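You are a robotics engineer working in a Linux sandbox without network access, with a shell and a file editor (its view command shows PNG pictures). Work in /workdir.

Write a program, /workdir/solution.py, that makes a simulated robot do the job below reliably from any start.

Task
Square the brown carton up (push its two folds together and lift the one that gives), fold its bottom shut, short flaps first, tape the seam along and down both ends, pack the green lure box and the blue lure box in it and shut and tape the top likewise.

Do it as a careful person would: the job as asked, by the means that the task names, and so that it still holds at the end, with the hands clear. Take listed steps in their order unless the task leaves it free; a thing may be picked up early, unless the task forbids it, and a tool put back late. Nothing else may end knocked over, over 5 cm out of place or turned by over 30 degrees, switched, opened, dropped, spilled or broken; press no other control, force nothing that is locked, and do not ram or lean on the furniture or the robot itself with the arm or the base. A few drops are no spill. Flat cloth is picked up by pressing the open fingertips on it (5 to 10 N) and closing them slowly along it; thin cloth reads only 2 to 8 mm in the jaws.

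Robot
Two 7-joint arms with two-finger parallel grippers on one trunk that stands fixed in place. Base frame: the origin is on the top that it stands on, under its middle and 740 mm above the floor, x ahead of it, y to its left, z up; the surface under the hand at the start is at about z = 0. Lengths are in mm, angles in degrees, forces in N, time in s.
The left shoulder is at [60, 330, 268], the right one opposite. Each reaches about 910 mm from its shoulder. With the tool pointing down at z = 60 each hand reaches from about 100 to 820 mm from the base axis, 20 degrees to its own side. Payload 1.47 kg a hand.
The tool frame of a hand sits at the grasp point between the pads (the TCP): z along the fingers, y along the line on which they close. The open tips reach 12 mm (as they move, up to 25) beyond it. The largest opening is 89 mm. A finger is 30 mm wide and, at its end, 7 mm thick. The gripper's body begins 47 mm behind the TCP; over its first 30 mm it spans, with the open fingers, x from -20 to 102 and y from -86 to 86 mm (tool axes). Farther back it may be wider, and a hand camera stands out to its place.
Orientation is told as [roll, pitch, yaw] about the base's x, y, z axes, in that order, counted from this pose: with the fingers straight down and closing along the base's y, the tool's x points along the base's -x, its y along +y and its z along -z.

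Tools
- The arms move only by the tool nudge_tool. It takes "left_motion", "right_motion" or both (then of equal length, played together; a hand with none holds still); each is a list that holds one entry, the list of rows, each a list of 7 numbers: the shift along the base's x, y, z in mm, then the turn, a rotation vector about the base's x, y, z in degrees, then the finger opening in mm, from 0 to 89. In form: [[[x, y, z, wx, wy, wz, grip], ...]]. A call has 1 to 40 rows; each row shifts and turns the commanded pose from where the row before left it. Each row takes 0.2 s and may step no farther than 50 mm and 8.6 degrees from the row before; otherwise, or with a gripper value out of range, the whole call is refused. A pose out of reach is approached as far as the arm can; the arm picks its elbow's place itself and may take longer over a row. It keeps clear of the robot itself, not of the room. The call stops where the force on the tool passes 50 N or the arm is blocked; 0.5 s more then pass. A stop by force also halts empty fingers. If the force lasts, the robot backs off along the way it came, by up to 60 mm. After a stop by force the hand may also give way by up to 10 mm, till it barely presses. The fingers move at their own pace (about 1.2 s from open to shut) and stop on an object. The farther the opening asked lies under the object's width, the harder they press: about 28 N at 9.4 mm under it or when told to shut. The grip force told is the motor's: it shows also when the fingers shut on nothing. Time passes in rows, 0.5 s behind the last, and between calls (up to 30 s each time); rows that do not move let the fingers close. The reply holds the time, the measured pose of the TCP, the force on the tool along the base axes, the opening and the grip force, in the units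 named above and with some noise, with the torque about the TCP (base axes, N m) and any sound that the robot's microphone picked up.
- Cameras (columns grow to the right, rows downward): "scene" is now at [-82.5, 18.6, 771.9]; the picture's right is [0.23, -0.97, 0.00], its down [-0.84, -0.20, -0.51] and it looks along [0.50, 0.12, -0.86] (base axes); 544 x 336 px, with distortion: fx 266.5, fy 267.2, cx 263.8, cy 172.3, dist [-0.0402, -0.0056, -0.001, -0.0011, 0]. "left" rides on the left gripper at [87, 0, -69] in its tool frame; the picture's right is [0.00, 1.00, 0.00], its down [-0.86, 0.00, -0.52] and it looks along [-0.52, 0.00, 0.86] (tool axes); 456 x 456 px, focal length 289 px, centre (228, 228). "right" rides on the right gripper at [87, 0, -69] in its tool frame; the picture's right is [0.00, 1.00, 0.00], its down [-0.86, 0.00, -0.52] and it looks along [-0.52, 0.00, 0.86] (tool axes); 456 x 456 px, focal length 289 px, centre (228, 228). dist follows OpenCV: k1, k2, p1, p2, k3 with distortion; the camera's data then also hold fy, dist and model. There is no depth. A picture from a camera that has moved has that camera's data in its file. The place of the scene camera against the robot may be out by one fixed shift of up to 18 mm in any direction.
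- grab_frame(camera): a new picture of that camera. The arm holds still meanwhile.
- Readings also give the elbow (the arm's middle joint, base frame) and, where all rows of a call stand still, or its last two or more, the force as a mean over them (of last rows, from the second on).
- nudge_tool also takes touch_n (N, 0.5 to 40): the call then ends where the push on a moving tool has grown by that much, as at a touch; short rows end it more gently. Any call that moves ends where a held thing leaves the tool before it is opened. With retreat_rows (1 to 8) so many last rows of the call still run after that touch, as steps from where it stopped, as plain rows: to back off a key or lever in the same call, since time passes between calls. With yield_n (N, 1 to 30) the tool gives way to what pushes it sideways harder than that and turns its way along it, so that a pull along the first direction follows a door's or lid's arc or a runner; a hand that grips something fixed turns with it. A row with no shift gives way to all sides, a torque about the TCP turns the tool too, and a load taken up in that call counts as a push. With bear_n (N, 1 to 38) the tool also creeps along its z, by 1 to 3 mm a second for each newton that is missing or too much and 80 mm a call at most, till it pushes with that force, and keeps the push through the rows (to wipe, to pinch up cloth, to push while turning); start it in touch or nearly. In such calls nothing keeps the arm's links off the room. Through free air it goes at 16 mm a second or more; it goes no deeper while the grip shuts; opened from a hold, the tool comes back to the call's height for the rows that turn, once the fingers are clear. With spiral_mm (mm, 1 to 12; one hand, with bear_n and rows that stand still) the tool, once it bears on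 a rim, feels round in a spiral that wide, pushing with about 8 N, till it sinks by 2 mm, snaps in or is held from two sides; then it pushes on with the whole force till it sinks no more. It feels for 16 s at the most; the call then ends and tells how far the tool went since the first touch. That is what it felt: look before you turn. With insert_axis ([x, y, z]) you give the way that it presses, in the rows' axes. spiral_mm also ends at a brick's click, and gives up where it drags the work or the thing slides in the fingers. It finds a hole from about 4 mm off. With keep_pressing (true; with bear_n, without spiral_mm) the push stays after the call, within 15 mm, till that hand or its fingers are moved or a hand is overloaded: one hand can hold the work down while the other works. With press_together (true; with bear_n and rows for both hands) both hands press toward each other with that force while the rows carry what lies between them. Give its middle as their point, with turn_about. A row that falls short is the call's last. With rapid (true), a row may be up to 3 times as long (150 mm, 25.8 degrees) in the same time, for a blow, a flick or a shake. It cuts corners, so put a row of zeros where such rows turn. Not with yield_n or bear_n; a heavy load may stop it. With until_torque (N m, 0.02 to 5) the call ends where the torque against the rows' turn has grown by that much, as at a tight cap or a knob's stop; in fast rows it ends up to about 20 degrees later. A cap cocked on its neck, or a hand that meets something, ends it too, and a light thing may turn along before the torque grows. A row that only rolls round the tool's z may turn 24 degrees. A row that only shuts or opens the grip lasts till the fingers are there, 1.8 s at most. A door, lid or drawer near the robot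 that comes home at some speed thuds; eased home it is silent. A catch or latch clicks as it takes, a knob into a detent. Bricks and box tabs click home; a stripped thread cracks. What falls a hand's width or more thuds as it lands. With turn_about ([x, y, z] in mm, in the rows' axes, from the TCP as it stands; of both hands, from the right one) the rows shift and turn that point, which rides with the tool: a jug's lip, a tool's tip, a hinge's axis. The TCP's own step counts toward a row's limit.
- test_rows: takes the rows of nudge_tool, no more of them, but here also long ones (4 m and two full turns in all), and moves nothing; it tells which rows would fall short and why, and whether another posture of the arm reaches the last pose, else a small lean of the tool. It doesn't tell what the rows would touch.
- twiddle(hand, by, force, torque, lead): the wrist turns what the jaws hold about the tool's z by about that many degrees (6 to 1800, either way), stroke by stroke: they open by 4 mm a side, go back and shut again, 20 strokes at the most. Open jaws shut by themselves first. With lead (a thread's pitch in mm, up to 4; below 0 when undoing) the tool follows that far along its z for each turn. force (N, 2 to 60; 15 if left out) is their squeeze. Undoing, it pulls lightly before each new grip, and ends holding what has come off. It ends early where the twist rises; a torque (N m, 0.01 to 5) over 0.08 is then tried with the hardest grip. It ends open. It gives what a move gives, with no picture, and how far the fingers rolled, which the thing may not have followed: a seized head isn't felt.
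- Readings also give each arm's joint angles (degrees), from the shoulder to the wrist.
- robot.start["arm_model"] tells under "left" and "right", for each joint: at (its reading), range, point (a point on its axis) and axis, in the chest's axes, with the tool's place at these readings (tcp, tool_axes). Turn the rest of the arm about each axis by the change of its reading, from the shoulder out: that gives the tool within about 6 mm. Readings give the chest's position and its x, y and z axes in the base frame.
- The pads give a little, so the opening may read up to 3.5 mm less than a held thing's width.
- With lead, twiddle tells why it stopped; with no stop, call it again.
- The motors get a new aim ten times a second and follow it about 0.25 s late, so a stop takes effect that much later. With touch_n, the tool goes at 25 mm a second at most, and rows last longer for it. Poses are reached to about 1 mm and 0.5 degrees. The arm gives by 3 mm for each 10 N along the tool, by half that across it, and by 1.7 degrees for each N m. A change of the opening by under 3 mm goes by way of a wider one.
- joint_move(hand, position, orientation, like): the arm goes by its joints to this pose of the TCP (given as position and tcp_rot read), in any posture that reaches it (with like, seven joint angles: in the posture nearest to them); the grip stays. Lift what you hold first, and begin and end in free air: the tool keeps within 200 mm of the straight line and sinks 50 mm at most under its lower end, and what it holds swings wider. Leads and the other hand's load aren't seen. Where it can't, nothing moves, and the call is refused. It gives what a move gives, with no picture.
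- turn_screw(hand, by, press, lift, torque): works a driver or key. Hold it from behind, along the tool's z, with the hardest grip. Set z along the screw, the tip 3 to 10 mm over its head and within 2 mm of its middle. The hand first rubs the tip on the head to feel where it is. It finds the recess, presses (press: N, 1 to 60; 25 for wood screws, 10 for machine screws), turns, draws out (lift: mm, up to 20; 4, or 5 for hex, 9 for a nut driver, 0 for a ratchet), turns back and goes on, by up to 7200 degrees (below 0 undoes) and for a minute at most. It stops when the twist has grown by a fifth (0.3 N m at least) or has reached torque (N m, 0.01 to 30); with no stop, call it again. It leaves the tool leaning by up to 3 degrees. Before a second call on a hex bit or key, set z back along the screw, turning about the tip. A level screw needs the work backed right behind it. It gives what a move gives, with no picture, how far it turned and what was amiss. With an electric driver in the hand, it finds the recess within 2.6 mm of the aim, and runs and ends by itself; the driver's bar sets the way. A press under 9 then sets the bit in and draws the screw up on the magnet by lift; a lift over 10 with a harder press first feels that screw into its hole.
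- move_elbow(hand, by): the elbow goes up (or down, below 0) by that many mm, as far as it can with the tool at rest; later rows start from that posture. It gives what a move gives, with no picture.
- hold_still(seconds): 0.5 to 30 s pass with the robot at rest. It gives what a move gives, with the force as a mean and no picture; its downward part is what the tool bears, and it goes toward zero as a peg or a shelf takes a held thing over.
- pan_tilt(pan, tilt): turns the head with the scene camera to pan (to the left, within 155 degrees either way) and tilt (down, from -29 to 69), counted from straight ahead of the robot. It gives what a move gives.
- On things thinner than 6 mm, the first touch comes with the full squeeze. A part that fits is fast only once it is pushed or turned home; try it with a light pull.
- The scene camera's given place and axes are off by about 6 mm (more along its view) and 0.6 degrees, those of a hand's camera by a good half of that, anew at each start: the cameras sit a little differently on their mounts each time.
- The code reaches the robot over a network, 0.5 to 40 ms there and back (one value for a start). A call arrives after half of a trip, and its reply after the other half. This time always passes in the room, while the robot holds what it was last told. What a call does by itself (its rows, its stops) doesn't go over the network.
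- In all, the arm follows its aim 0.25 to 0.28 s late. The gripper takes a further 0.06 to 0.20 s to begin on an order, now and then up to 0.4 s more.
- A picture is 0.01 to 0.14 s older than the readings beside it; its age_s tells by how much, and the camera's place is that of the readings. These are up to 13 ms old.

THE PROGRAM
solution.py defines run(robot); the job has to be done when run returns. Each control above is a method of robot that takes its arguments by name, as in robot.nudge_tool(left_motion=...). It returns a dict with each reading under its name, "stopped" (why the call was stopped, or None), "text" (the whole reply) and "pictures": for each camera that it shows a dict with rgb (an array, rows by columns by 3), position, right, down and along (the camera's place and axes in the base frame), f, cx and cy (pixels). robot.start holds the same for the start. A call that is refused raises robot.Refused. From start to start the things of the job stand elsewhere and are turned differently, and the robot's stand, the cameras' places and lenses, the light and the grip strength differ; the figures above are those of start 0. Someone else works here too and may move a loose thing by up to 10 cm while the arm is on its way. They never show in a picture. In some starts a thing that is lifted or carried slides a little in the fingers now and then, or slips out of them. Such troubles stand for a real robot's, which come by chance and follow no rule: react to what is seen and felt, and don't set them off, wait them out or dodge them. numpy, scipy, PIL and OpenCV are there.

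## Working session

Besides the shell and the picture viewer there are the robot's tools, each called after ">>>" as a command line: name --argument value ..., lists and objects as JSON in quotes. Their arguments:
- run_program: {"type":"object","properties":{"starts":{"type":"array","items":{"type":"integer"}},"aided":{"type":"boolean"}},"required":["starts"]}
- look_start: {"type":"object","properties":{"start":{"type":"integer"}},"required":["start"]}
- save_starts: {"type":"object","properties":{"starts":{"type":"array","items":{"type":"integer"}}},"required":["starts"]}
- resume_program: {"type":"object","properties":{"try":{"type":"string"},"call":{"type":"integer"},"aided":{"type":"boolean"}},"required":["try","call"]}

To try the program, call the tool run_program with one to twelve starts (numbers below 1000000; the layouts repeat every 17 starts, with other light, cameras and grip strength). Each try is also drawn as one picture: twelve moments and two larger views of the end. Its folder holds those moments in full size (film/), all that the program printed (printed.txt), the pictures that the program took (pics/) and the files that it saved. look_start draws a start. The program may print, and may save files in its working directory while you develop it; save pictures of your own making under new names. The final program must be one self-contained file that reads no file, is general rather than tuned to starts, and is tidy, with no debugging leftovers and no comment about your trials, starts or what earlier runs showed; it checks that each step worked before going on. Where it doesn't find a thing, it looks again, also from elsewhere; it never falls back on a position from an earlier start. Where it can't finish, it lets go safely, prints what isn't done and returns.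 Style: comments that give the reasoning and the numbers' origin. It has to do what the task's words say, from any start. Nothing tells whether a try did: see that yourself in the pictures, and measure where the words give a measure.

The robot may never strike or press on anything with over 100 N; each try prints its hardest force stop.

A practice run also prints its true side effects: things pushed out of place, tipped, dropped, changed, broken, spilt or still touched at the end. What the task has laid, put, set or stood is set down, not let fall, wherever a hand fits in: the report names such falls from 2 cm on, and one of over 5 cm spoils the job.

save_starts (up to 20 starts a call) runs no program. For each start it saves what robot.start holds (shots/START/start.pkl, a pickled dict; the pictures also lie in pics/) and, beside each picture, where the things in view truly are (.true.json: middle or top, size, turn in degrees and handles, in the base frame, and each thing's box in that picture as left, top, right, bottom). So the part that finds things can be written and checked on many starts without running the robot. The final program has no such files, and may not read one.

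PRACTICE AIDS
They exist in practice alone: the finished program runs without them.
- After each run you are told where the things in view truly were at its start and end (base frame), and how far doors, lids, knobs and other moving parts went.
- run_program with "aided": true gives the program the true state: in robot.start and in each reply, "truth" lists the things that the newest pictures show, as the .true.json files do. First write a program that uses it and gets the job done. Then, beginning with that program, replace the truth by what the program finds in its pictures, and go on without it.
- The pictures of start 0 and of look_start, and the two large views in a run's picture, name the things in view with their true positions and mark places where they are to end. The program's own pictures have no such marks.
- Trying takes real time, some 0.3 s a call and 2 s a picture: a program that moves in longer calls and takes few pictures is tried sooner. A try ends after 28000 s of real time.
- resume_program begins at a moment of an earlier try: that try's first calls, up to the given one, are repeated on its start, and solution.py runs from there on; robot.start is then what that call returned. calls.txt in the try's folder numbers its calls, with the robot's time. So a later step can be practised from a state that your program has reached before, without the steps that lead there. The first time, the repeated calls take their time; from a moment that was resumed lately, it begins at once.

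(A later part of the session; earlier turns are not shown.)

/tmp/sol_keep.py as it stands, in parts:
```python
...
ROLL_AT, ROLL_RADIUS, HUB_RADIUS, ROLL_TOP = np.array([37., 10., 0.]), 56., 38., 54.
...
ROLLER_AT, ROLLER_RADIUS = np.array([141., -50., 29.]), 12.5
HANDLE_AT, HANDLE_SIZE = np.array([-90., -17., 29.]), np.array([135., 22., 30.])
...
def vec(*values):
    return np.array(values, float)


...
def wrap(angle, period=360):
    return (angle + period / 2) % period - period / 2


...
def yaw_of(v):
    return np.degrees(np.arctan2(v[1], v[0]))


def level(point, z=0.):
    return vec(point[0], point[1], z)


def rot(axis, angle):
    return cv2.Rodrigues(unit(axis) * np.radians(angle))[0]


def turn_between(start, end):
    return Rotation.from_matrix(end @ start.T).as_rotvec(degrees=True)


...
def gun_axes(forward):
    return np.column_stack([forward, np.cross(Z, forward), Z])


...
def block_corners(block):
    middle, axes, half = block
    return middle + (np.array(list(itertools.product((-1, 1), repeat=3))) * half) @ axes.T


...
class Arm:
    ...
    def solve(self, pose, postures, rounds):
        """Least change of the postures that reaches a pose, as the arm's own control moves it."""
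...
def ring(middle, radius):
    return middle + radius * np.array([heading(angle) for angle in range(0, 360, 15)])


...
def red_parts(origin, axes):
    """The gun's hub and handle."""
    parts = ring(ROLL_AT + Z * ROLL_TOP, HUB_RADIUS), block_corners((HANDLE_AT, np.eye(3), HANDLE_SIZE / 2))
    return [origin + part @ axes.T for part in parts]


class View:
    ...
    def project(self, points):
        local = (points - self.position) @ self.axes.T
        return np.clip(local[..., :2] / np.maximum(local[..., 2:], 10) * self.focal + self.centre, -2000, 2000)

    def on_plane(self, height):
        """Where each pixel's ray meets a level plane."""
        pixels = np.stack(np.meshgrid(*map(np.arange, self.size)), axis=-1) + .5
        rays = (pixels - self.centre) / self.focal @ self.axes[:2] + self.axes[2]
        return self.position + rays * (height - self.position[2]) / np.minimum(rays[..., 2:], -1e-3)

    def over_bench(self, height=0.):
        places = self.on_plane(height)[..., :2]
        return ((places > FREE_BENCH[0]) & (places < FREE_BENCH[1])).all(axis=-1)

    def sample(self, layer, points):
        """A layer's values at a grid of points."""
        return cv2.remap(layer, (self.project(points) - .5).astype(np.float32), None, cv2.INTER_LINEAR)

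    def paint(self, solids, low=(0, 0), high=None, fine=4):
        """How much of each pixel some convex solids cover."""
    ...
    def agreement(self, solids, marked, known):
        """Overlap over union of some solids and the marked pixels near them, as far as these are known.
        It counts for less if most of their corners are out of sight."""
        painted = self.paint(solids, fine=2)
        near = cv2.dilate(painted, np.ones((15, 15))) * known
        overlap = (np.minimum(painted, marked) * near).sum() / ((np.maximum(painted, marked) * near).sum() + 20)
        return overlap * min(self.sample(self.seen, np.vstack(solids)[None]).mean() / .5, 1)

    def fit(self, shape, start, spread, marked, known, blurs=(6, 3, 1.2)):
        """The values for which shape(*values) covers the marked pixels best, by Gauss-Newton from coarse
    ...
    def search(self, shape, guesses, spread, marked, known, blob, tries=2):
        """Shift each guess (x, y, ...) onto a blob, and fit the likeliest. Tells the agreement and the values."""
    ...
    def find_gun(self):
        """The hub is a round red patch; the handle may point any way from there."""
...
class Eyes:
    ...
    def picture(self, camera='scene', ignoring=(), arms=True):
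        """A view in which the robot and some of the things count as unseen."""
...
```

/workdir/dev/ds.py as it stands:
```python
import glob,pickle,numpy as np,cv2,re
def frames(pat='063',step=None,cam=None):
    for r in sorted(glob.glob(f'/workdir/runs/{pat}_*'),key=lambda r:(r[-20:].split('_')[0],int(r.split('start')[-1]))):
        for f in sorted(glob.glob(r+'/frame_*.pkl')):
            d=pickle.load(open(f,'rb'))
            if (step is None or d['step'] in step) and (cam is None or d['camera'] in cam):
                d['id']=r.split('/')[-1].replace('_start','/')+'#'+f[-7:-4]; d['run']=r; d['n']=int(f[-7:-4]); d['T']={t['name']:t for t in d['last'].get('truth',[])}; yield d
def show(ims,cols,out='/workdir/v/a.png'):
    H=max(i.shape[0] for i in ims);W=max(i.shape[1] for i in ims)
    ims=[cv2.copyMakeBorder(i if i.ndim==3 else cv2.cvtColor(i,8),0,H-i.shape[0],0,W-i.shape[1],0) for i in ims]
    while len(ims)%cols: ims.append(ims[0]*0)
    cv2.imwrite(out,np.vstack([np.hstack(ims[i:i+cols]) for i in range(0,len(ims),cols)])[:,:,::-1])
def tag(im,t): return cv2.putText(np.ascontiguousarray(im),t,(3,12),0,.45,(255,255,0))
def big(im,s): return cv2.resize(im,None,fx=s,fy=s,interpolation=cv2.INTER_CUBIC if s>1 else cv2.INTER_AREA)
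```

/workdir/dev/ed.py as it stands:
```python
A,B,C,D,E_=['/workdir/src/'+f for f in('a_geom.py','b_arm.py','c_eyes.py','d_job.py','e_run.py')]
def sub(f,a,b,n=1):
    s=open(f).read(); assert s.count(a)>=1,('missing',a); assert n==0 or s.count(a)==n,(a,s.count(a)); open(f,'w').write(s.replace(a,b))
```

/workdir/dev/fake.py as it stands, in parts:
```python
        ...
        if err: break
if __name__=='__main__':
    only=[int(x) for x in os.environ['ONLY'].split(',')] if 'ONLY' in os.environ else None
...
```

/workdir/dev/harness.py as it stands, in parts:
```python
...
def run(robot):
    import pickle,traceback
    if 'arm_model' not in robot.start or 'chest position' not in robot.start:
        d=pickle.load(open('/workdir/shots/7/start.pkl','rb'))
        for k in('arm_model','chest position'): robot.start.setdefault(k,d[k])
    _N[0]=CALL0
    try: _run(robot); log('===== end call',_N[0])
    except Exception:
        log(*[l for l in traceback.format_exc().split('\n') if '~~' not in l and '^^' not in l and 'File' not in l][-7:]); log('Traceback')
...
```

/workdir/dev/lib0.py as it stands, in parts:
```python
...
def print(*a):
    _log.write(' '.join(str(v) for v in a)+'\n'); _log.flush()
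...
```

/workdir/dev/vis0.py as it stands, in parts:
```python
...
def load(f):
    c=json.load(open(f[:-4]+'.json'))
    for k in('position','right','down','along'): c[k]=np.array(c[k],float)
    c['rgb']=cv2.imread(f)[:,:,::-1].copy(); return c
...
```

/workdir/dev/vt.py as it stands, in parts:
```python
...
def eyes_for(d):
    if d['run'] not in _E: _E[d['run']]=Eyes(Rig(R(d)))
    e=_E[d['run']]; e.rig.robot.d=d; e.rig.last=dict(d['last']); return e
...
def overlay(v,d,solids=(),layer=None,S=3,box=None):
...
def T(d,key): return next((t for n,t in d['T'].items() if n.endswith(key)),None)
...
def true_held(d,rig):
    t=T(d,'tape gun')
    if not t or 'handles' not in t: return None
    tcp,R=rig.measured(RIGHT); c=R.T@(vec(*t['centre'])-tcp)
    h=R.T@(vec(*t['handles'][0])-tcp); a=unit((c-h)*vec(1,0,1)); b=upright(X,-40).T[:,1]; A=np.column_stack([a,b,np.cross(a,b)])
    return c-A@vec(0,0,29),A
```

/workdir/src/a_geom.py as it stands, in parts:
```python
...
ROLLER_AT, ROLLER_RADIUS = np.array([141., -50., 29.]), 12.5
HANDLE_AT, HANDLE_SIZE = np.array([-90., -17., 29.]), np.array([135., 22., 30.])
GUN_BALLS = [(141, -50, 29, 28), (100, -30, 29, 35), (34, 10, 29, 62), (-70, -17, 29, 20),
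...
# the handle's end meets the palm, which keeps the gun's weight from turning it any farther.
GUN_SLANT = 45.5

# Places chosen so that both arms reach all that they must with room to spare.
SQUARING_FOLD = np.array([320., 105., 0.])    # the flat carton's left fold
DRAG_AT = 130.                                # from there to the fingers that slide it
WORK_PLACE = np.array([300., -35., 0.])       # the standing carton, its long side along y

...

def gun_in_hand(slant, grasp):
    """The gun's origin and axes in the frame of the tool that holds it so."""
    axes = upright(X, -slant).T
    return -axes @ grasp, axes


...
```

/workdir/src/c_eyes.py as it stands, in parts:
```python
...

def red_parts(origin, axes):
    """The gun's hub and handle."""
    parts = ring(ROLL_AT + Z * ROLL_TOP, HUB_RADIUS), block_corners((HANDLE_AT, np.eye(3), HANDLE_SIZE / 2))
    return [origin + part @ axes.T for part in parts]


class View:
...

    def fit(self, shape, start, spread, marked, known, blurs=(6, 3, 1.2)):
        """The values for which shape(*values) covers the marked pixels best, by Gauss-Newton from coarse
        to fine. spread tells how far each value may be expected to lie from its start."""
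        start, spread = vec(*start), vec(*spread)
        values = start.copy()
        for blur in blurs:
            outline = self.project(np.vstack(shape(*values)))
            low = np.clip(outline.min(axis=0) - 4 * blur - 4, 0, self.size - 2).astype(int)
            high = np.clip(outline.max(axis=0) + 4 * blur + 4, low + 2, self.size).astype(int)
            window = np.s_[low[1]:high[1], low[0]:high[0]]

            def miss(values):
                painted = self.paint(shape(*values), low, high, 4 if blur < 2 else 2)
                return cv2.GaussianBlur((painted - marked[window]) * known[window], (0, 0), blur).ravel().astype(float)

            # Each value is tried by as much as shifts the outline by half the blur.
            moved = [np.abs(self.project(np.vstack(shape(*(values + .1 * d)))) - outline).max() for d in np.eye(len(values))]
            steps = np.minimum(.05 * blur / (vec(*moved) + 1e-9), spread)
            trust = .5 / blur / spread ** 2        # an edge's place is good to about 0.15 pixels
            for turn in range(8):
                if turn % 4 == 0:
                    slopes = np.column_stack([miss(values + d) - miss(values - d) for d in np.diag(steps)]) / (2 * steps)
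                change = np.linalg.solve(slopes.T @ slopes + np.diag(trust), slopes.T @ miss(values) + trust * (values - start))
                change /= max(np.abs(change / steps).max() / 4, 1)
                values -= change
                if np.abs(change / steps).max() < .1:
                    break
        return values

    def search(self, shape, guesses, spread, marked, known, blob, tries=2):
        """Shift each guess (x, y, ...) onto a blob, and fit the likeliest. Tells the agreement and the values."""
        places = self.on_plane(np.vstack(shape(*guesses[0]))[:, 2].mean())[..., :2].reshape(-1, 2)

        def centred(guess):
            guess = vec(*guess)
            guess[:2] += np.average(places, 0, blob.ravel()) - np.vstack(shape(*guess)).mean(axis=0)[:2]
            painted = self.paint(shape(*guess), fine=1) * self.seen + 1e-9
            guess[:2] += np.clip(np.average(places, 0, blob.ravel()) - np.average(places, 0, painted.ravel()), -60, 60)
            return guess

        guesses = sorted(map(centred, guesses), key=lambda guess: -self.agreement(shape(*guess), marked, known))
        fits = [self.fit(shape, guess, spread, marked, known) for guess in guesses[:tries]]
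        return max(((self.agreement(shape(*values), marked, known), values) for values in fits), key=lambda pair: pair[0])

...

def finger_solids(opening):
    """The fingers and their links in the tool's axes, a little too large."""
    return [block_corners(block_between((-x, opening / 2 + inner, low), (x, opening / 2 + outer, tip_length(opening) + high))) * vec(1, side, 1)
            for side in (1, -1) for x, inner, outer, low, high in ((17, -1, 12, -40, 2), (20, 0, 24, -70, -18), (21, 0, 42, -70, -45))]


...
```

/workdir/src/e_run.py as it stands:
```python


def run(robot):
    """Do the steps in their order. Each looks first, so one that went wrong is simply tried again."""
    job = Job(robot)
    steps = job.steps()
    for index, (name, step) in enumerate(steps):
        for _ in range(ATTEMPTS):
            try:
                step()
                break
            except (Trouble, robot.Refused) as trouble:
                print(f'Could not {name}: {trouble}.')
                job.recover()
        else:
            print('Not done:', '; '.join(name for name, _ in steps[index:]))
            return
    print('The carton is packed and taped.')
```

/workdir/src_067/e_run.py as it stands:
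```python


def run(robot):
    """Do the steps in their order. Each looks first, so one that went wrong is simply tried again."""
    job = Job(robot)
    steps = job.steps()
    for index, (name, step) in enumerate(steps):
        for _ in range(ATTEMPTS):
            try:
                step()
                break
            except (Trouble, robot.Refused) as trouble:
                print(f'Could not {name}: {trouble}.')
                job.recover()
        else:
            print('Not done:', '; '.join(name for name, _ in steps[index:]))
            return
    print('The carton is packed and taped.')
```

View /workdir/v/a.png

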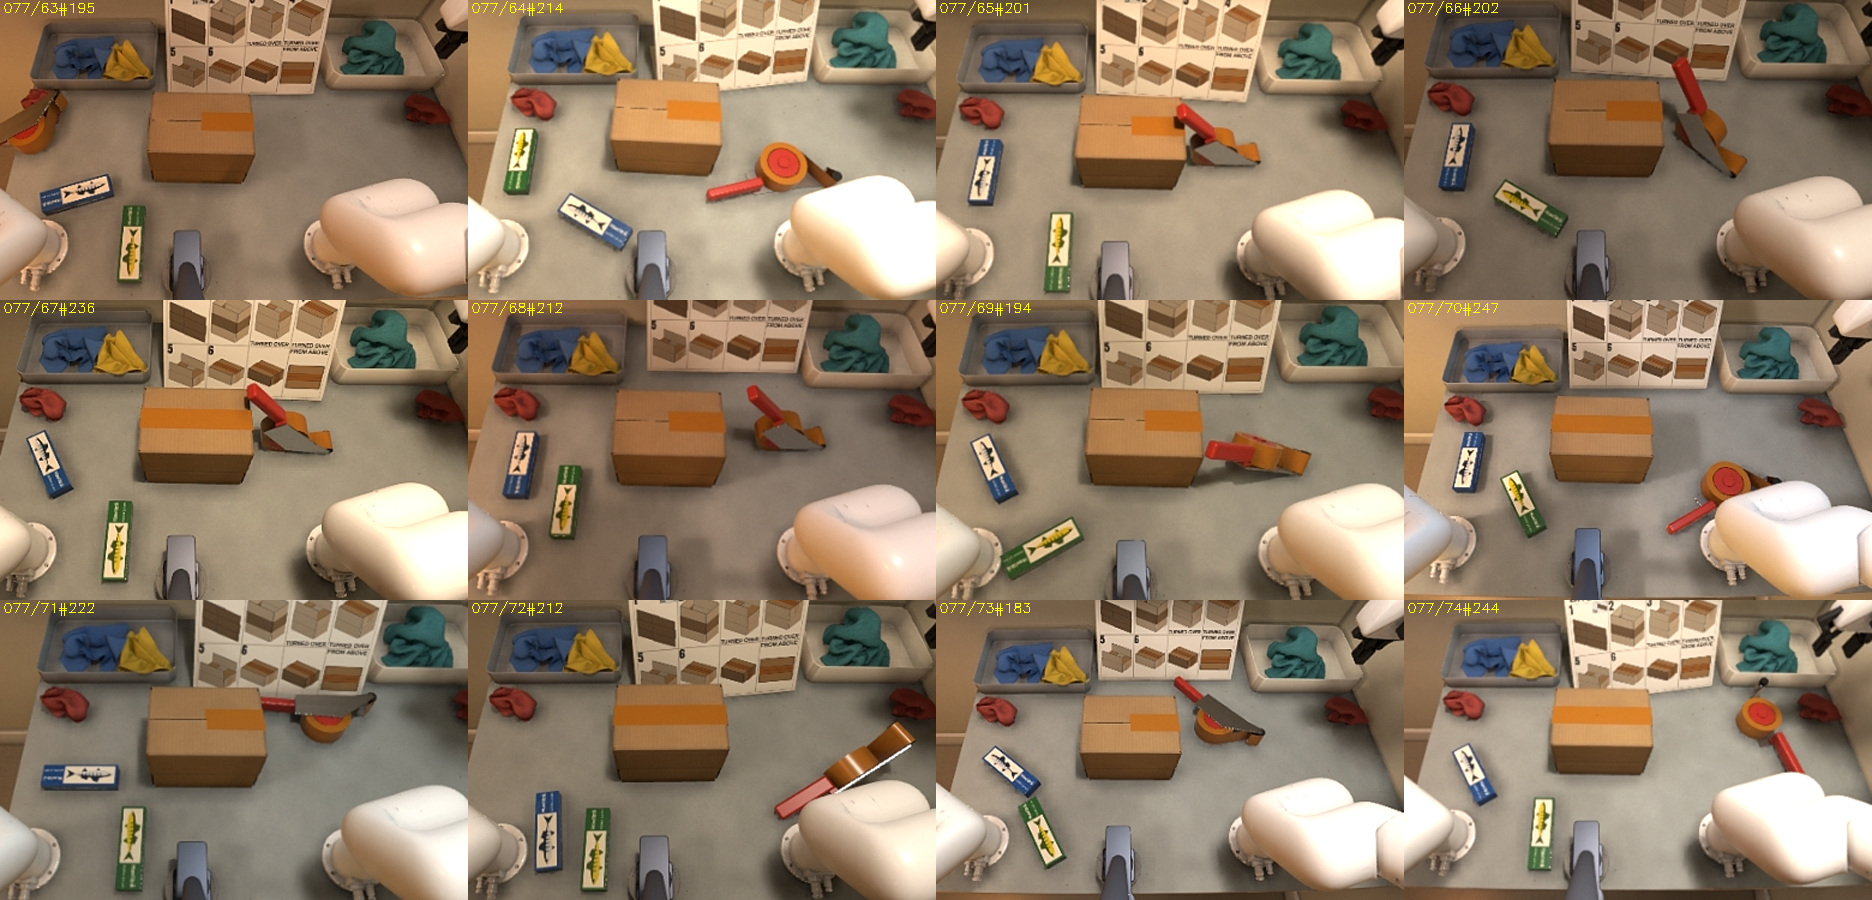

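```bash
cd /workdir/dev; cat > t24.py <<'E'
from vt import *
def truepose(t):
    from scipy.optimize import least_squares
    h=vec(*t['handles'][0])-t['centre']
    best=None
    for s in range(40):
        r0=Rotation.random(random_state=s).as_rotvec()
        def f(r):
            A=Rotation.from_rotvec(r).as_matrix()
            hz=np.abs(A[2])@(vec(*t['size'])/2)
            return np.r_[A@vec(-92,-17,0)-h,wrap(yaw_of(A[:,0])-t['yaw']),np.degrees(np.arccos(np.clip(A[2,2],-1,1)))-t['tilt'],(hz-(t['foot_top_z'][1]-t['foot_top_z'][0])/2)]
        s_=least_squares(f,r0)
        if best is None or s_.cost<best.cost: best=s_
    A=Rotation.from_rotvec(best.x).as_matrix()
    return vec(*t['centre'])-A@vec(0,0,29),A,best.cost
if __name__=='__main__':
    ims=[]
    for r,n,c in(('075_start54',256,0),('075_start60',237,0),('075_start54',256,14)):
        d=pickle.load(open(f'/workdir/runs/{r}/frame_{n}.pkl','rb')); t=[t for t in d['last']['truth'] if 'gun' in t['name']][0]
        o,A,cost=truepose(t); print(o,A,cost)
        p=d['pic']; a,b=np.meshgrid(np.arange(-170,170,.5),np.arange(90,-90,-.5))
        P=o+np.stack([a,b,0*a+c],-1)@A.T
        L=(P-p['position'])@np.array([p['right'],p['down'],p['along']]).T
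        im=cv2.remap(p['rgb'],(L[...,:2]/L[...,2:]*p['f']+[p['cx']-.5,p['cy']-.5]).astype(np.float32),None,cv2.INTER_CUBIC)
        for x in range(-160,170,20): cv2.line(im,((x+170)*2,0),((x+170)*2,8),(0,255,255)); cv2.putText(im,str(x),((x+170)*2-10,20),0,.3,(0,255,255))
        for y in range(-80,90,20): cv2.line(im,(0,(90-y)*2),(680,(90-y)*2),(0,120,120)); cv2.putText(im,str(y),(2,(90-y)*2),0,.3,(0,255,255))
        cv2.circle(im,((37+170)*2,160),76,(0,255,0))
        ims.append(im)
    show(ims[:2],2)
    last={}
    for d in frames('077',step=(6,),cam=('scene',)): last[d['run']]=d
    for d in last.values():
        o,A,cost=truepose(T(d,'tape gun')); print(d['id'],o,'z-row',np.round(A[2]*100)/1,'elev',round(-np.degrees(np.arcsin(A[2,0]))),'cost',round(cost,1))
E
python3 t24.py
```

```text
[ 368.7 -331.2   55.9] [[-0.6  0.8 -0.1]
 [ 0.8  0.6  0. ]
 [ 0.1 -0.  -1. ]] 1.2628150949713692
[ 380.8 -271.9   55.9] [[-0.7  0.7 -0.1]
 [ 0.7  0.7  0. ]
 [ 0.1 -0.  -1. ]] 1.3786141978992192
[ 368.7 -331.2   55.9] [[-0.6  0.8 -0.1]
 [ 0.8  0.6  0. ]
 [ 0.1 -0.  -1. ]] 1.2628150949713692
077/63#195 [339.6 448.1  54.7] z-row [ 13.  -2. -99.] elev -8 cost 1.6
077/64#214 [ 223. -270.    0.] z-row [ -0.   0. 100.] elev 0 cost 1.0
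077/65#201 [ 279.  -218.7   86.9] z-row [-75. -67.   0.] elev 48 cost 1.0
077/66#202 [ 307.4 -223.6   87. ] z-row [-74. -67.   0.] elev 48 cost 1.0
077/67#236 [ 298.  -224.    87.1] z-row [-74. -67.  -0.] elev 48 cost 1.4
077/68#212 [ 306.  -280.4   87. ] z-row [-75. -67.  -0.] elev 48 cost 0.7
077/69#194 [ 245.7 -249.9   62. ] z-row [-57. -49.  66.] elev 35 cost 0.8
077/70#247 [ 174. -315.    0.] z-row [ -0.  -0. 100.] elev 0 cost 0.6
077/71#222 [ 397.8 -284.    55.9] z-row [   7.   -2. -100.] elev -4 cost 0.8
077/72#212 [ 184.2 -418.2   48.9] z-row [ 36. -93.   0.] elev -21 cost 2.8
077/73#183 [ 415.2 -255.4   55.9] z-row [   7.   -2. -100.] elev -4 cost 0.6
077/74#244 [ 347. -495.    0.] z-row [ -0.  -0. 100.] elev 0 cost 1.2
```

View /workdir/v/a.png

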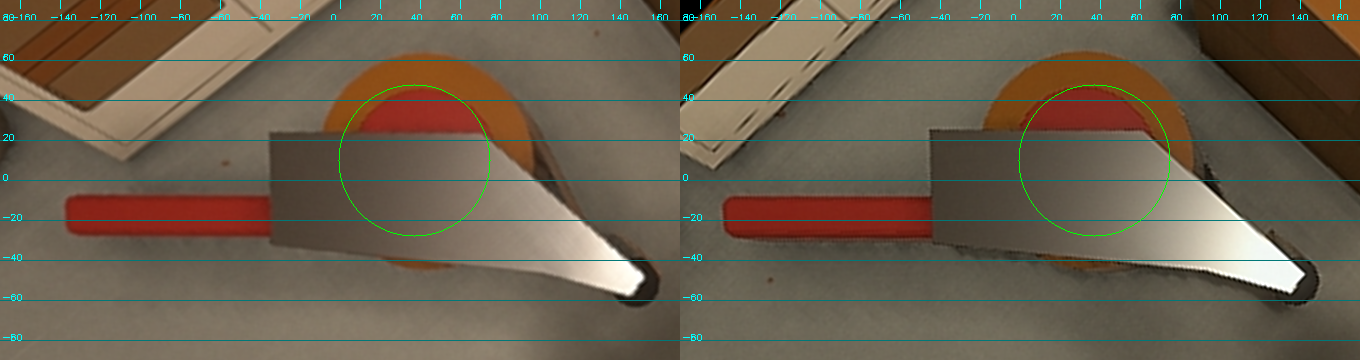

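```bash
cd /workdir; cp -r src src_077; cd dev; cat > e25.py <<'E'
from ed import *
sub(A,'''def gun_in_hand(slant, grasp):''','''def gun_attitude(yaw, slope, roll):
    """The gun's axes with its nose sloping down, rolled about its handle."""
    return rot(Z, yaw) @ rot(Y, slope) @ rot(X, roll)


def gun_in_hand(slant, grasp):''')
sub(A,'''GUN_SLANT = 45.5
''','''GUN_SLANT = 45.5
GUN_END = np.array([-133., -17., 29.])    # pinched here, the handle's end swings past the palm
# How it can come to rest, as (slope, roll): on its plate, upside down, on roll and roller, on roll and
# handle, on its back, and leaning on something.
ON_PLATE, _, ON_ROLLER, *_ = RESTING = [(0, 0), (-4, 180), (48, -90), (-21, -90), (0, 90), (35, -45), (35, -135)]
''')
s=open(C).read()
a=s.index('    def fit(self, shape, start'); b=s.index('    def search(self')
s=s[:a]+'''    def fit(self, shape, start, spread, marked, known, blurs=(6, 3, 1.2)):
        return fit_views([(self, shape, marked, known)], start, spread, blurs)

'''+s[b:]
s=s.replace('''def finger_solids(opening):''','''def fit_views(sights, start, spread, blurs):
    """The values for which shape(*values) best covers the marked pixels in some sights (view, shape, marked,
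    known), by Gauss-Newton from coarse to fine. spread tells how far each value may lie from its start."""
    def outlines(values):
        return [view.project(np.vstack(shape(*values))) for view, shape, *_ in sights]

    def miss(values):
        misses = []
        for (view, shape, marked, known), (low, high) in zip(sights, corners):
            window = np.s_[low[1]:high[1], low[0]:high[0]]
            painted = view.paint(shape(*values), low, high, 4 if blur < 2 else 2)
            misses.append(cv2.GaussianBlur((painted - marked[window]) * known[window], (0, 0), blur).ravel())
        return np.concatenate(misses).astype(float)

    start, spread = vec(*start), vec(*spread)
    values = start.copy()
    for blur in blurs:
        corners = []
        for (view, *_), outline in zip(sights, outlines(values)):
            low = np.clip(outline.min(axis=0) - 4 * blur - 4, 0, view.size - 2).astype(int)
            corners.append((low, np.clip(outline.max(axis=0) + 4 * blur + 4, low + 2, view.size).astype(int)))
        # Each value is tried by as much as shifts the outline by half the blur.
        moved = [np.abs(np.vstack(outlines(values + .1 * d)) - np.vstack(outlines(values))).max() for d in np.eye(len(values))]
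        steps = np.minimum(.05 * blur / (vec(*moved) + 1e-9), spread)
        trust = .5 / blur / spread ** 2        # an edge's place is good to about 0.15 pixels
        for turn in range(8):
            if turn % 4 == 0:
                slopes = np.column_stack([miss(values + d) - miss(values - d) for d in np.diag(steps)]) / (2 * steps)
            change = np.linalg.solve(slopes.T @ slopes + np.diag(trust), slopes.T @ miss(values) + trust * (values - start))
            change /= max(np.abs(change / steps).max() / 4, 1)
            values -= change
            if np.abs(change / steps).max() < .1:
                break
    return values


def find_fallen_gun(views):
    """The gun in any attitude, from several views. Tells the mean agreement of the best two, its origin and axes."""
    def pose(x, y, z, *angles):
        axes = gun_attitude(*angles)
        return vec(x, y, z) - axes @ HANDLE_AT, axes

    def shares(points, colours):
        """How much of each row of points shows one of some colours, summed over the views."""
        return sum(view.sample(np.max([view.colour[name] for name in colours], axis=0) * view.seen, points).mean(axis=-1)
                   for view in views)

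    def fitted(guess):
        origin, axes = pose(*guess)
        sights = [(view, lambda *values, under=(view.position - origin) @ axes[:, 2] < 29: red_parts(*pose(*values), under),
                   view.colour['red'], view.seen) for view in views if view.sample(view.seen, vec(*guess[:3])[None, None]) > .5]
        values = fit_views(sights, guess, (30, 30, 5, 20, 3, 5), (3, 1.2)) if sights else guess
        scores = sorted(view.agreement(shape(*values), marked, known) for view, shape, marked, known in sights)
        return sum(scores[-2:]) / 2, values

    # Any red pixel may be the handle's middle. Then the handle is red all along, and the roll lies at its end.
    handle = np.outer(np.linspace(-60, 45, 12), X)
    roll = np.vstack([ring(ROLL_AT + Z * z, ROLL_RADIUS - 8) for z in (4, ROLL_TOP)]) - HANDLE_AT
    body = np.vstack([roll, vec(-64, 0, 0), ROLLER_AT - HANDLE_AT])
    found = []
    for resting in RESTING:
        height = 7 - (body @ gun_attitude(0, *resting).T)[:, 2].min()
        places = np.vstack([view.on_plane(height)[(view.colour['red'] * view.seen > .5) & view.over_bench(height)] for view in views])
        places = np.unique(places // 8, axis=0) * vec(8, 8, 0) + vec(4, 4, height)
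        guesses = []
        for yaw in range(0, 360, 10) if len(places) else ():
            axes = gun_attitude(yaw, *resting)
            merit = shares(places[:, None] + handle @ axes.T, ['red']) * np.sqrt(shares(places[:, None] + roll @ axes.T, ['red', 'card']))
            guesses.append((merit.max(), (*places[merit.argmax()], yaw, *resting)))
        found += [fitted(max(guesses)[1])] if guesses else []
    score, values = max(found, key=lambda pair: pair[0], default=(0, np.zeros(6)))
    return (score, *pose(*values))


def finger_solids(opening):''')
s=s.replace('''def red_parts(origin, axes):
    """The gun's hub and handle."""
    parts = ring(ROLL_AT + Z * ROLL_TOP, HUB_RADIUS), block_corners((HANDLE_AT, np.eye(3), HANDLE_SIZE / 2))
    return [origin + part @ axes.T for part in parts]''','''def red_parts(origin, axes, underside=False):
    """The gun's hub and handle. On its underside, a steel plate covers a > -40 where b < 25."""
    hub, handle = ring(ROLL_AT + Z * ROLL_TOP, HUB_RADIUS), block_corners((HANDLE_AT, np.eye(3), HANDLE_SIZE / 2))
    if underside:
        hub[:, 1], hub[:, 2], handle[:, 0] = np.maximum(hub[:, 1], 25), 3, np.minimum(handle[:, 0], -40)
    return [origin + part @ axes.T for part in (hub, handle)]''')
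open(C,'w').write(s)
E
PYTHONPATH=. python3 e25.py
cat > t25.py <<'E'
from t24 import *
import sys
def cases():
    runs={}
    for d in frames('077',step=(6,)): runs.setdefault(d['run'],[]).append(d)
    for r,l in runs.items():
        k=max(i for i,d in enumerate(l) if d['camera']=='scene'); yield [l[k]]+l[k+2:]
    for r,ns in(('075_start54',(248,253,256,259,262)),('075_start60',(229,234,237,240,243))):
        yield [d for d in frames('075',step=(6,)) if d['run'].endswith(r) and d['n'] in ns]
ims=[]
for l in cases():
    vs=[]
    for d in l:
        e=eyes_for(d); e.correction,e.bench=d['cal']; e.rig.things=d['things']; vs.append(e.picture(d['camera'],ignoring=('carton',)) if d['last'].get(d['camera']+'_width',9)>1.5 else None)
    vs=[v for v in vs if v]
    t0=time.time(); s,o,A=find_fallen_gun(vs); t=time.time()-t0
    to,tA,_=truepose(T(l[0],'tape gun'))
    print(l[0]['id'],len(vs),f'{t:.1f}s score {s:.2f} end err',o+A@GUN_END-to-tA@GUN_END,'turn err (gun axes)',tA.T@turn_between(tA,A),'true z-row',tA[2])
E
python3 t25.py
```

```text
077/63#195 5 4.3s score 0.56 end err [ 174.9 -157.9   24. ] turn err (gun axes) [  42.8 -134.9   35.5] true z-row [ 0.1 -0.  -1. ]
077/64#214 5 6.1s score 0.84 end err [ 1.2 -1.6  1.6] turn err (gun axes) [-1.5  0.4  0.2] true z-row [-0.  0.  1.]
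077/65#201 5 6.8s score 0.65 end err [ -3.9 -15.9 -12.2] turn err (gun axes) [ 5.1 -3.8  5.7] true z-row [-0.7 -0.7  0. ]
077/66#202 5 7.6s score 0.80 end err [-3.9 -2.7 -0.5] turn err (gun axes) [ 3.2 -0.2  0.4] true z-row [-0.7 -0.7  0. ]
077/67#236 5 6.3s score 0.78 end err [  1.2 -12.5 -11.3] turn err (gun axes) [9.1 0.3 1.8] true z-row [-0.7 -0.7 -0. ]
077/68#212 5 7.1s score 0.82 end err [ 1.2 -7.4 -2.7] turn err (gun axes) [6.8 0.7 0.1] true z-row [-0.7 -0.7 -0. ]
077/69#194 5 5.4s score 0.81 end err [ 0.8 -2.6 -4.8] turn err (gun axes) [-2.2  0.5 -0.1] true z-row [-0.6 -0.5  0.7]
077/70#247 5 5.8s score 0.88 end err [ 0.6 -8.  -9.5] turn err (gun axes) [-2.2 -0.7 -0.3] true z-row [-0. -0.  1.]
077/71#222 5 7.7s score 0.74 end err [1.  3.9 2.3] turn err (gun axes) [ 2.9 -0.4 -2.5] true z-row [ 0.1 -0.  -1. ]
077/72#212 5 7.1s score 0.83 end err [ 3.  -5.8  1.9] turn err (gun axes) [-4.7 -0.1  4.9] true z-row [ 0.4 -0.9  0. ]
077/73#183 5 6.2s score 0.73 end err [ 6.8 -1.4 -4.6] turn err (gun axes) [ 1.2  1.8 -0.8] true z-row [ 0.1 -0.  -1. ]
077/74#244 5 8.4s score 0.87 end err [ 4.7 -2.6 -3.5] turn err (gun axes) [ 1.8  0.7 -0.1] true z-row [-0. -0.  1.]
075/54#248 5 5.3s score 0.71 end err [-3.6  5.6  3.7] turn err (gun axes) [-0.6  3.7 -2.6] true z-row [ 0.1 -0.  -1. ]
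075/60#229 5 8.0s score 0.72 end err [ 2.7 -0.4  5. ] turn err (gun axes) [-1.3  2.  -2. ] true z-row [ 0.1 -0.  -1. ]
```

```bash
cd /workdir/dev; sed "s/ignoring=('carton',)/ignoring=()/" t25.py > t26.py; python3 t26.py | cut -c1-120; cat > t27.py <<'E'
exec(open('t25.py').read().split('ims=[]')[0])
ims=[]
for l in cases():
    if not any(k in l[0]['id'] for k in('/65','/70')): continue
    vs=[]
    for d in l:
        e=eyes_for(d); e.correction,e.bench=d['cal']; e.rig.things=d['things']; vs.append(e.picture(d['camera']))
    s,o,A=find_fallen_gun(vs); to,tA,_=truepose(T(l[0],'tape gun'))
    for v,d in zip(vs,l):
        im=overlay(v,d,red_parts(to,tA,(v.position-to)@tA[:,2]<29),v.colour['red'],S=4 if d['camera']=='scene' else 4)
        c=(v.project(to+tA@vec(-40,0,29))*4).astype(int); im=cv2.copyMakeBorder(im,900,900,900,900,0)
        ims.append(im[c[1]+720:c[1]+1080,c[0]+720:c[0]+1080] if abs(c).max()<1600 and c.min()>-700 else np.zeros((360,360,3),np.uint8))
show(ims,5)
E
python3 t27.py
```

```text
077/63#195 5 4.9s score 0.56 end err [ 174.9 -157.9   24. ] turn err (gun axes) [  42.8 -134.9   35.5] true z-row [ 0.1 
077/64#214 5 9.0s score 0.84 end err [ 1.  -1.6  1.7] turn err (gun axes) [-1.2  0.5  0.3] true z-row [-0.  0.  1.]
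077/65#201 5 6.1s score 0.80 end err [-0.1 -4.9 -4.8] turn err (gun axes) [5.6 1.8 0.5] true z-row [-0.7 -0.7  0. ]
077/66#202 5 5.9s score 0.80 end err [-3.9 -2.7 -0.7] turn err (gun axes) [ 3.8 -0.2  0.5] true z-row [-0.7 -0.7  0. ]
077/67#236 5 5.7s score 0.82 end err [ 2.9 -5.9 -7.2] turn err (gun axes) [ 7.5  1.5 -1. ] true z-row [-0.7 -0.7 -0. ]
077/68#212 5 5.9s score 0.82 end err [ 1.1 -6.9 -2.6] turn err (gun axes) [ 6.4  0.8 -0.2] true z-row [-0.7 -0.7 -0. ]
077/69#194 5 5.3s score 0.81 end err [ 0.3 -8.  -4. ] turn err (gun axes) [1.2 2.4 2.7] true z-row [-0.6 -0.5  0.7]
077/70#247 5 4.6s score 0.88 end err [ 0.6 -8.  -9.5] turn err (gun axes) [-2.2 -0.7 -0.3] true z-row [-0. -0.  1.]
077/71#222 5 5.9s score 0.74 end err [-10.9 -66.1  13.6] turn err (gun axes) [   5.8 -145.    98.1] true z-row [ 0.1 -0.
077/72#212 5 6.9s score 0.83 end err [ 3.  -5.8  1.9] turn err (gun axes) [-4.7 -0.1  4.9] true z-row [ 0.4 -0.9  0. ]
077/73#183 5 7.0s score 0.73 end err [ 7.  -1.2 -4.3] turn err (gun axes) [ 1.2  1.6 -0.9] true z-row [ 0.1 -0.  -1. ]
077/74#244 5 7.7s score 0.87 end err [ 4.7 -2.6 -3.5] turn err (gun axes) [ 1.8  0.7 -0.1] true z-row [-0. -0.  1.]
075/54#248 5 7.5s score 0.71 end err [-3.6  5.6  3.7] turn err (gun axes) [-0.6  3.7 -2.6] true z-row [ 0.1 -0.  -1. ]
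075/60#229 5 7.6s score 0.72 end err [ 2.8 -0.2  4.5] turn err (gun axes) [-1.1  1.9 -2. ] true z-row [ 0.1 -0.  -1. ]
```

View /workdir/v/a.png

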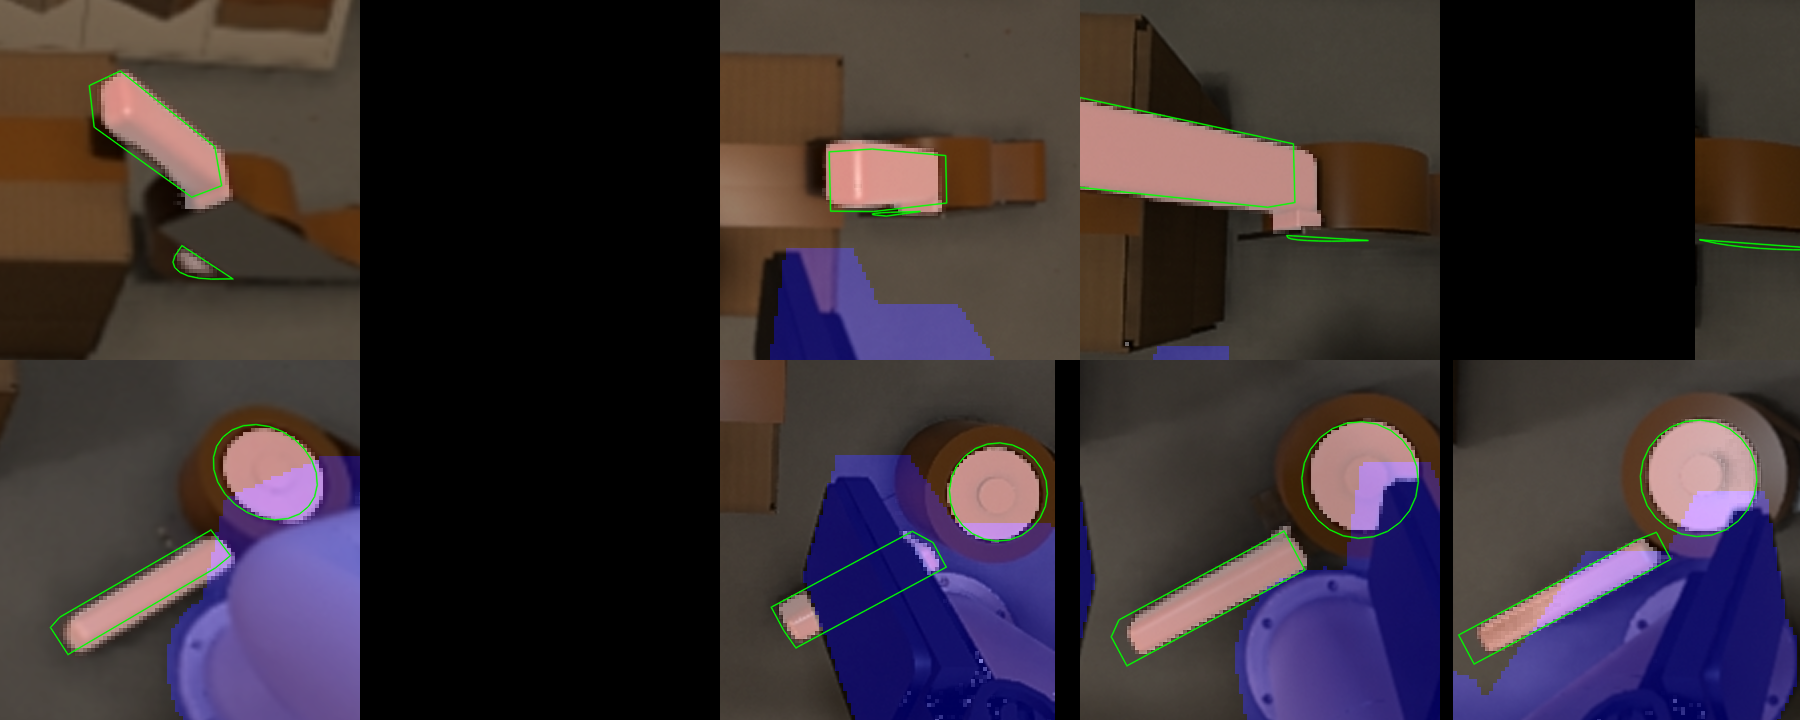

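```bash
cd /workdir/dev; cat > t28.py <<'E'
from vt import *
rows=[]
for d in frames('075',step=(0,6,11,12),cam=('right',)):
    if d['last']['right_grip_force']>10 and d['last']['right_width']>5 or d['last']['right_width']<2: continue
    t=T(d,'tape gun')
    if not t or t['tilt']>3: continue
    e=eyes_for(d); e.correction,e.bench=d['cal']; e.rig.things=d['things']
    v=e.picture('right'); s,o,f=v.find_gun()
    if s>.65: rows.append((s,wrap(yaw_of(f)-t['yaw']),*(gun_axes(f).T@(o-level(t['centre'])))[:2]))
rows=np.array(rows); np.set_printoptions(precision=2); print(len(rows),rows.mean(0),rows.std(0),rows.min(0))
E
python3 t28.py; cat > e26.py <<'E'
from ed import *
sub(A,"np.array([-90., -17., 29.]), np.array([135., 22., 30.])","np.array([-88., -17., 29.]), np.array([126., 22., 30.])")
sub(A,"np.array([-133., -17., 29.])","np.array([-130., -17., 29.])")
sub(C,'''        scores = sorted(view.agreement(shape(*values), marked, known) for view, shape, marked, known in sights)
        return sum(scores[-2:]) / 2, values''','''        return sum(view.agreement(shape(*values), marked, known) for view, shape, marked, known in sights) / (len(sights) + .5), values''')
sub(C,"Tells the mean agreement of the best two, its origin and axes.","Tells their agreement, its origin and its axes.")
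sub(C,"vec(-64, 0, 0)","vec(-63, 0, 0)")
E
PYTHONPATH=. python3 e26.py; python3 t28.py; python3 t26.py | cut -c1-100
```

```text
135 [ 0.87  0.1   0.67 -0.65] [0.05 0.31 2.53 2.85] [ 0.78 -0.75 -3.97 -6.46]
135 [ 0.88  0.05  0.5  -0.67] [0.04 0.32 2.51 2.85] [ 0.8  -0.85 -4.31 -6.5 ]
077/63#195 5 4.8s score 0.45 end err [ 155.6 -170.6   51.7] turn err (gun axes) [  45.5 -132.    35.
077/64#214 5 6.0s score 0.74 end err [ 1.  -1.3  1.9] turn err (gun axes) [-1.8  0.4  0.2] true z-ro
077/65#201 5 5.1s score 0.64 end err [-0.1 -0.9 -0.3] turn err (gun axes) [ 5.5  2.2 -0.5] true z-ro
077/66#202 5 5.9s score 0.62 end err [-0.8  0.   2.4] turn err (gun axes) [ 2.1  1.4 -2.1] true z-ro
077/67#236 5 7.2s score 0.65 end err [ 3.2 -2.  -2.6] turn err (gun axes) [ 8.5  2.2 -2.2] true z-ro
077/68#212 5 7.7s score 0.67 end err [ 0.9 -3.2  2. ] turn err (gun axes) [ 6.8  1.4 -1. ] true z-ro
077/69#194 5 6.8s score 0.67 end err [-0.7 -3.7 -1.9] turn err (gun axes) [-1.3  0.6  0.8] true z-ro
077/70#247 5 6.7s score 0.71 end err [ 0.5 -6.7 -7.4] turn err (gun axes) [-2.4 -0.3 -0.6] true z-ro
077/71#222 5 7.7s score 0.59 end err [-0.2  3.7  4.9] turn err (gun axes) [ 4.  -1.1 -3. ] true z-ro
077/72#212 5 5.3s score 0.64 end err [ 1.8 -2.4  3. ] turn err (gun axes) [-4.5  0.1  6.4] true z-ro
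077/73#183 5 4.8s score 0.62 end err [8.  0.8 0.2] turn err (gun axes) [-1.9 -1.4 -0.9] true z-row [
077/74#244 5 6.4s score 0.74 end err [ 3.6 -1.4 -0.6] turn err (gun axes) [ 2.7  1.5 -0.4] true z-ro
075/54#248 5 4.4s score 0.55 end err [-2.9  3.7  7.5] turn err (gun axes) [-2.8  1.1 -1.8] true z-ro
075/60#229 5 6.1s score 0.59 end err [ 3.8 -2.2  8. ] turn err (gun axes) [-2.6 -0.2 -1.3] true z-ro
```

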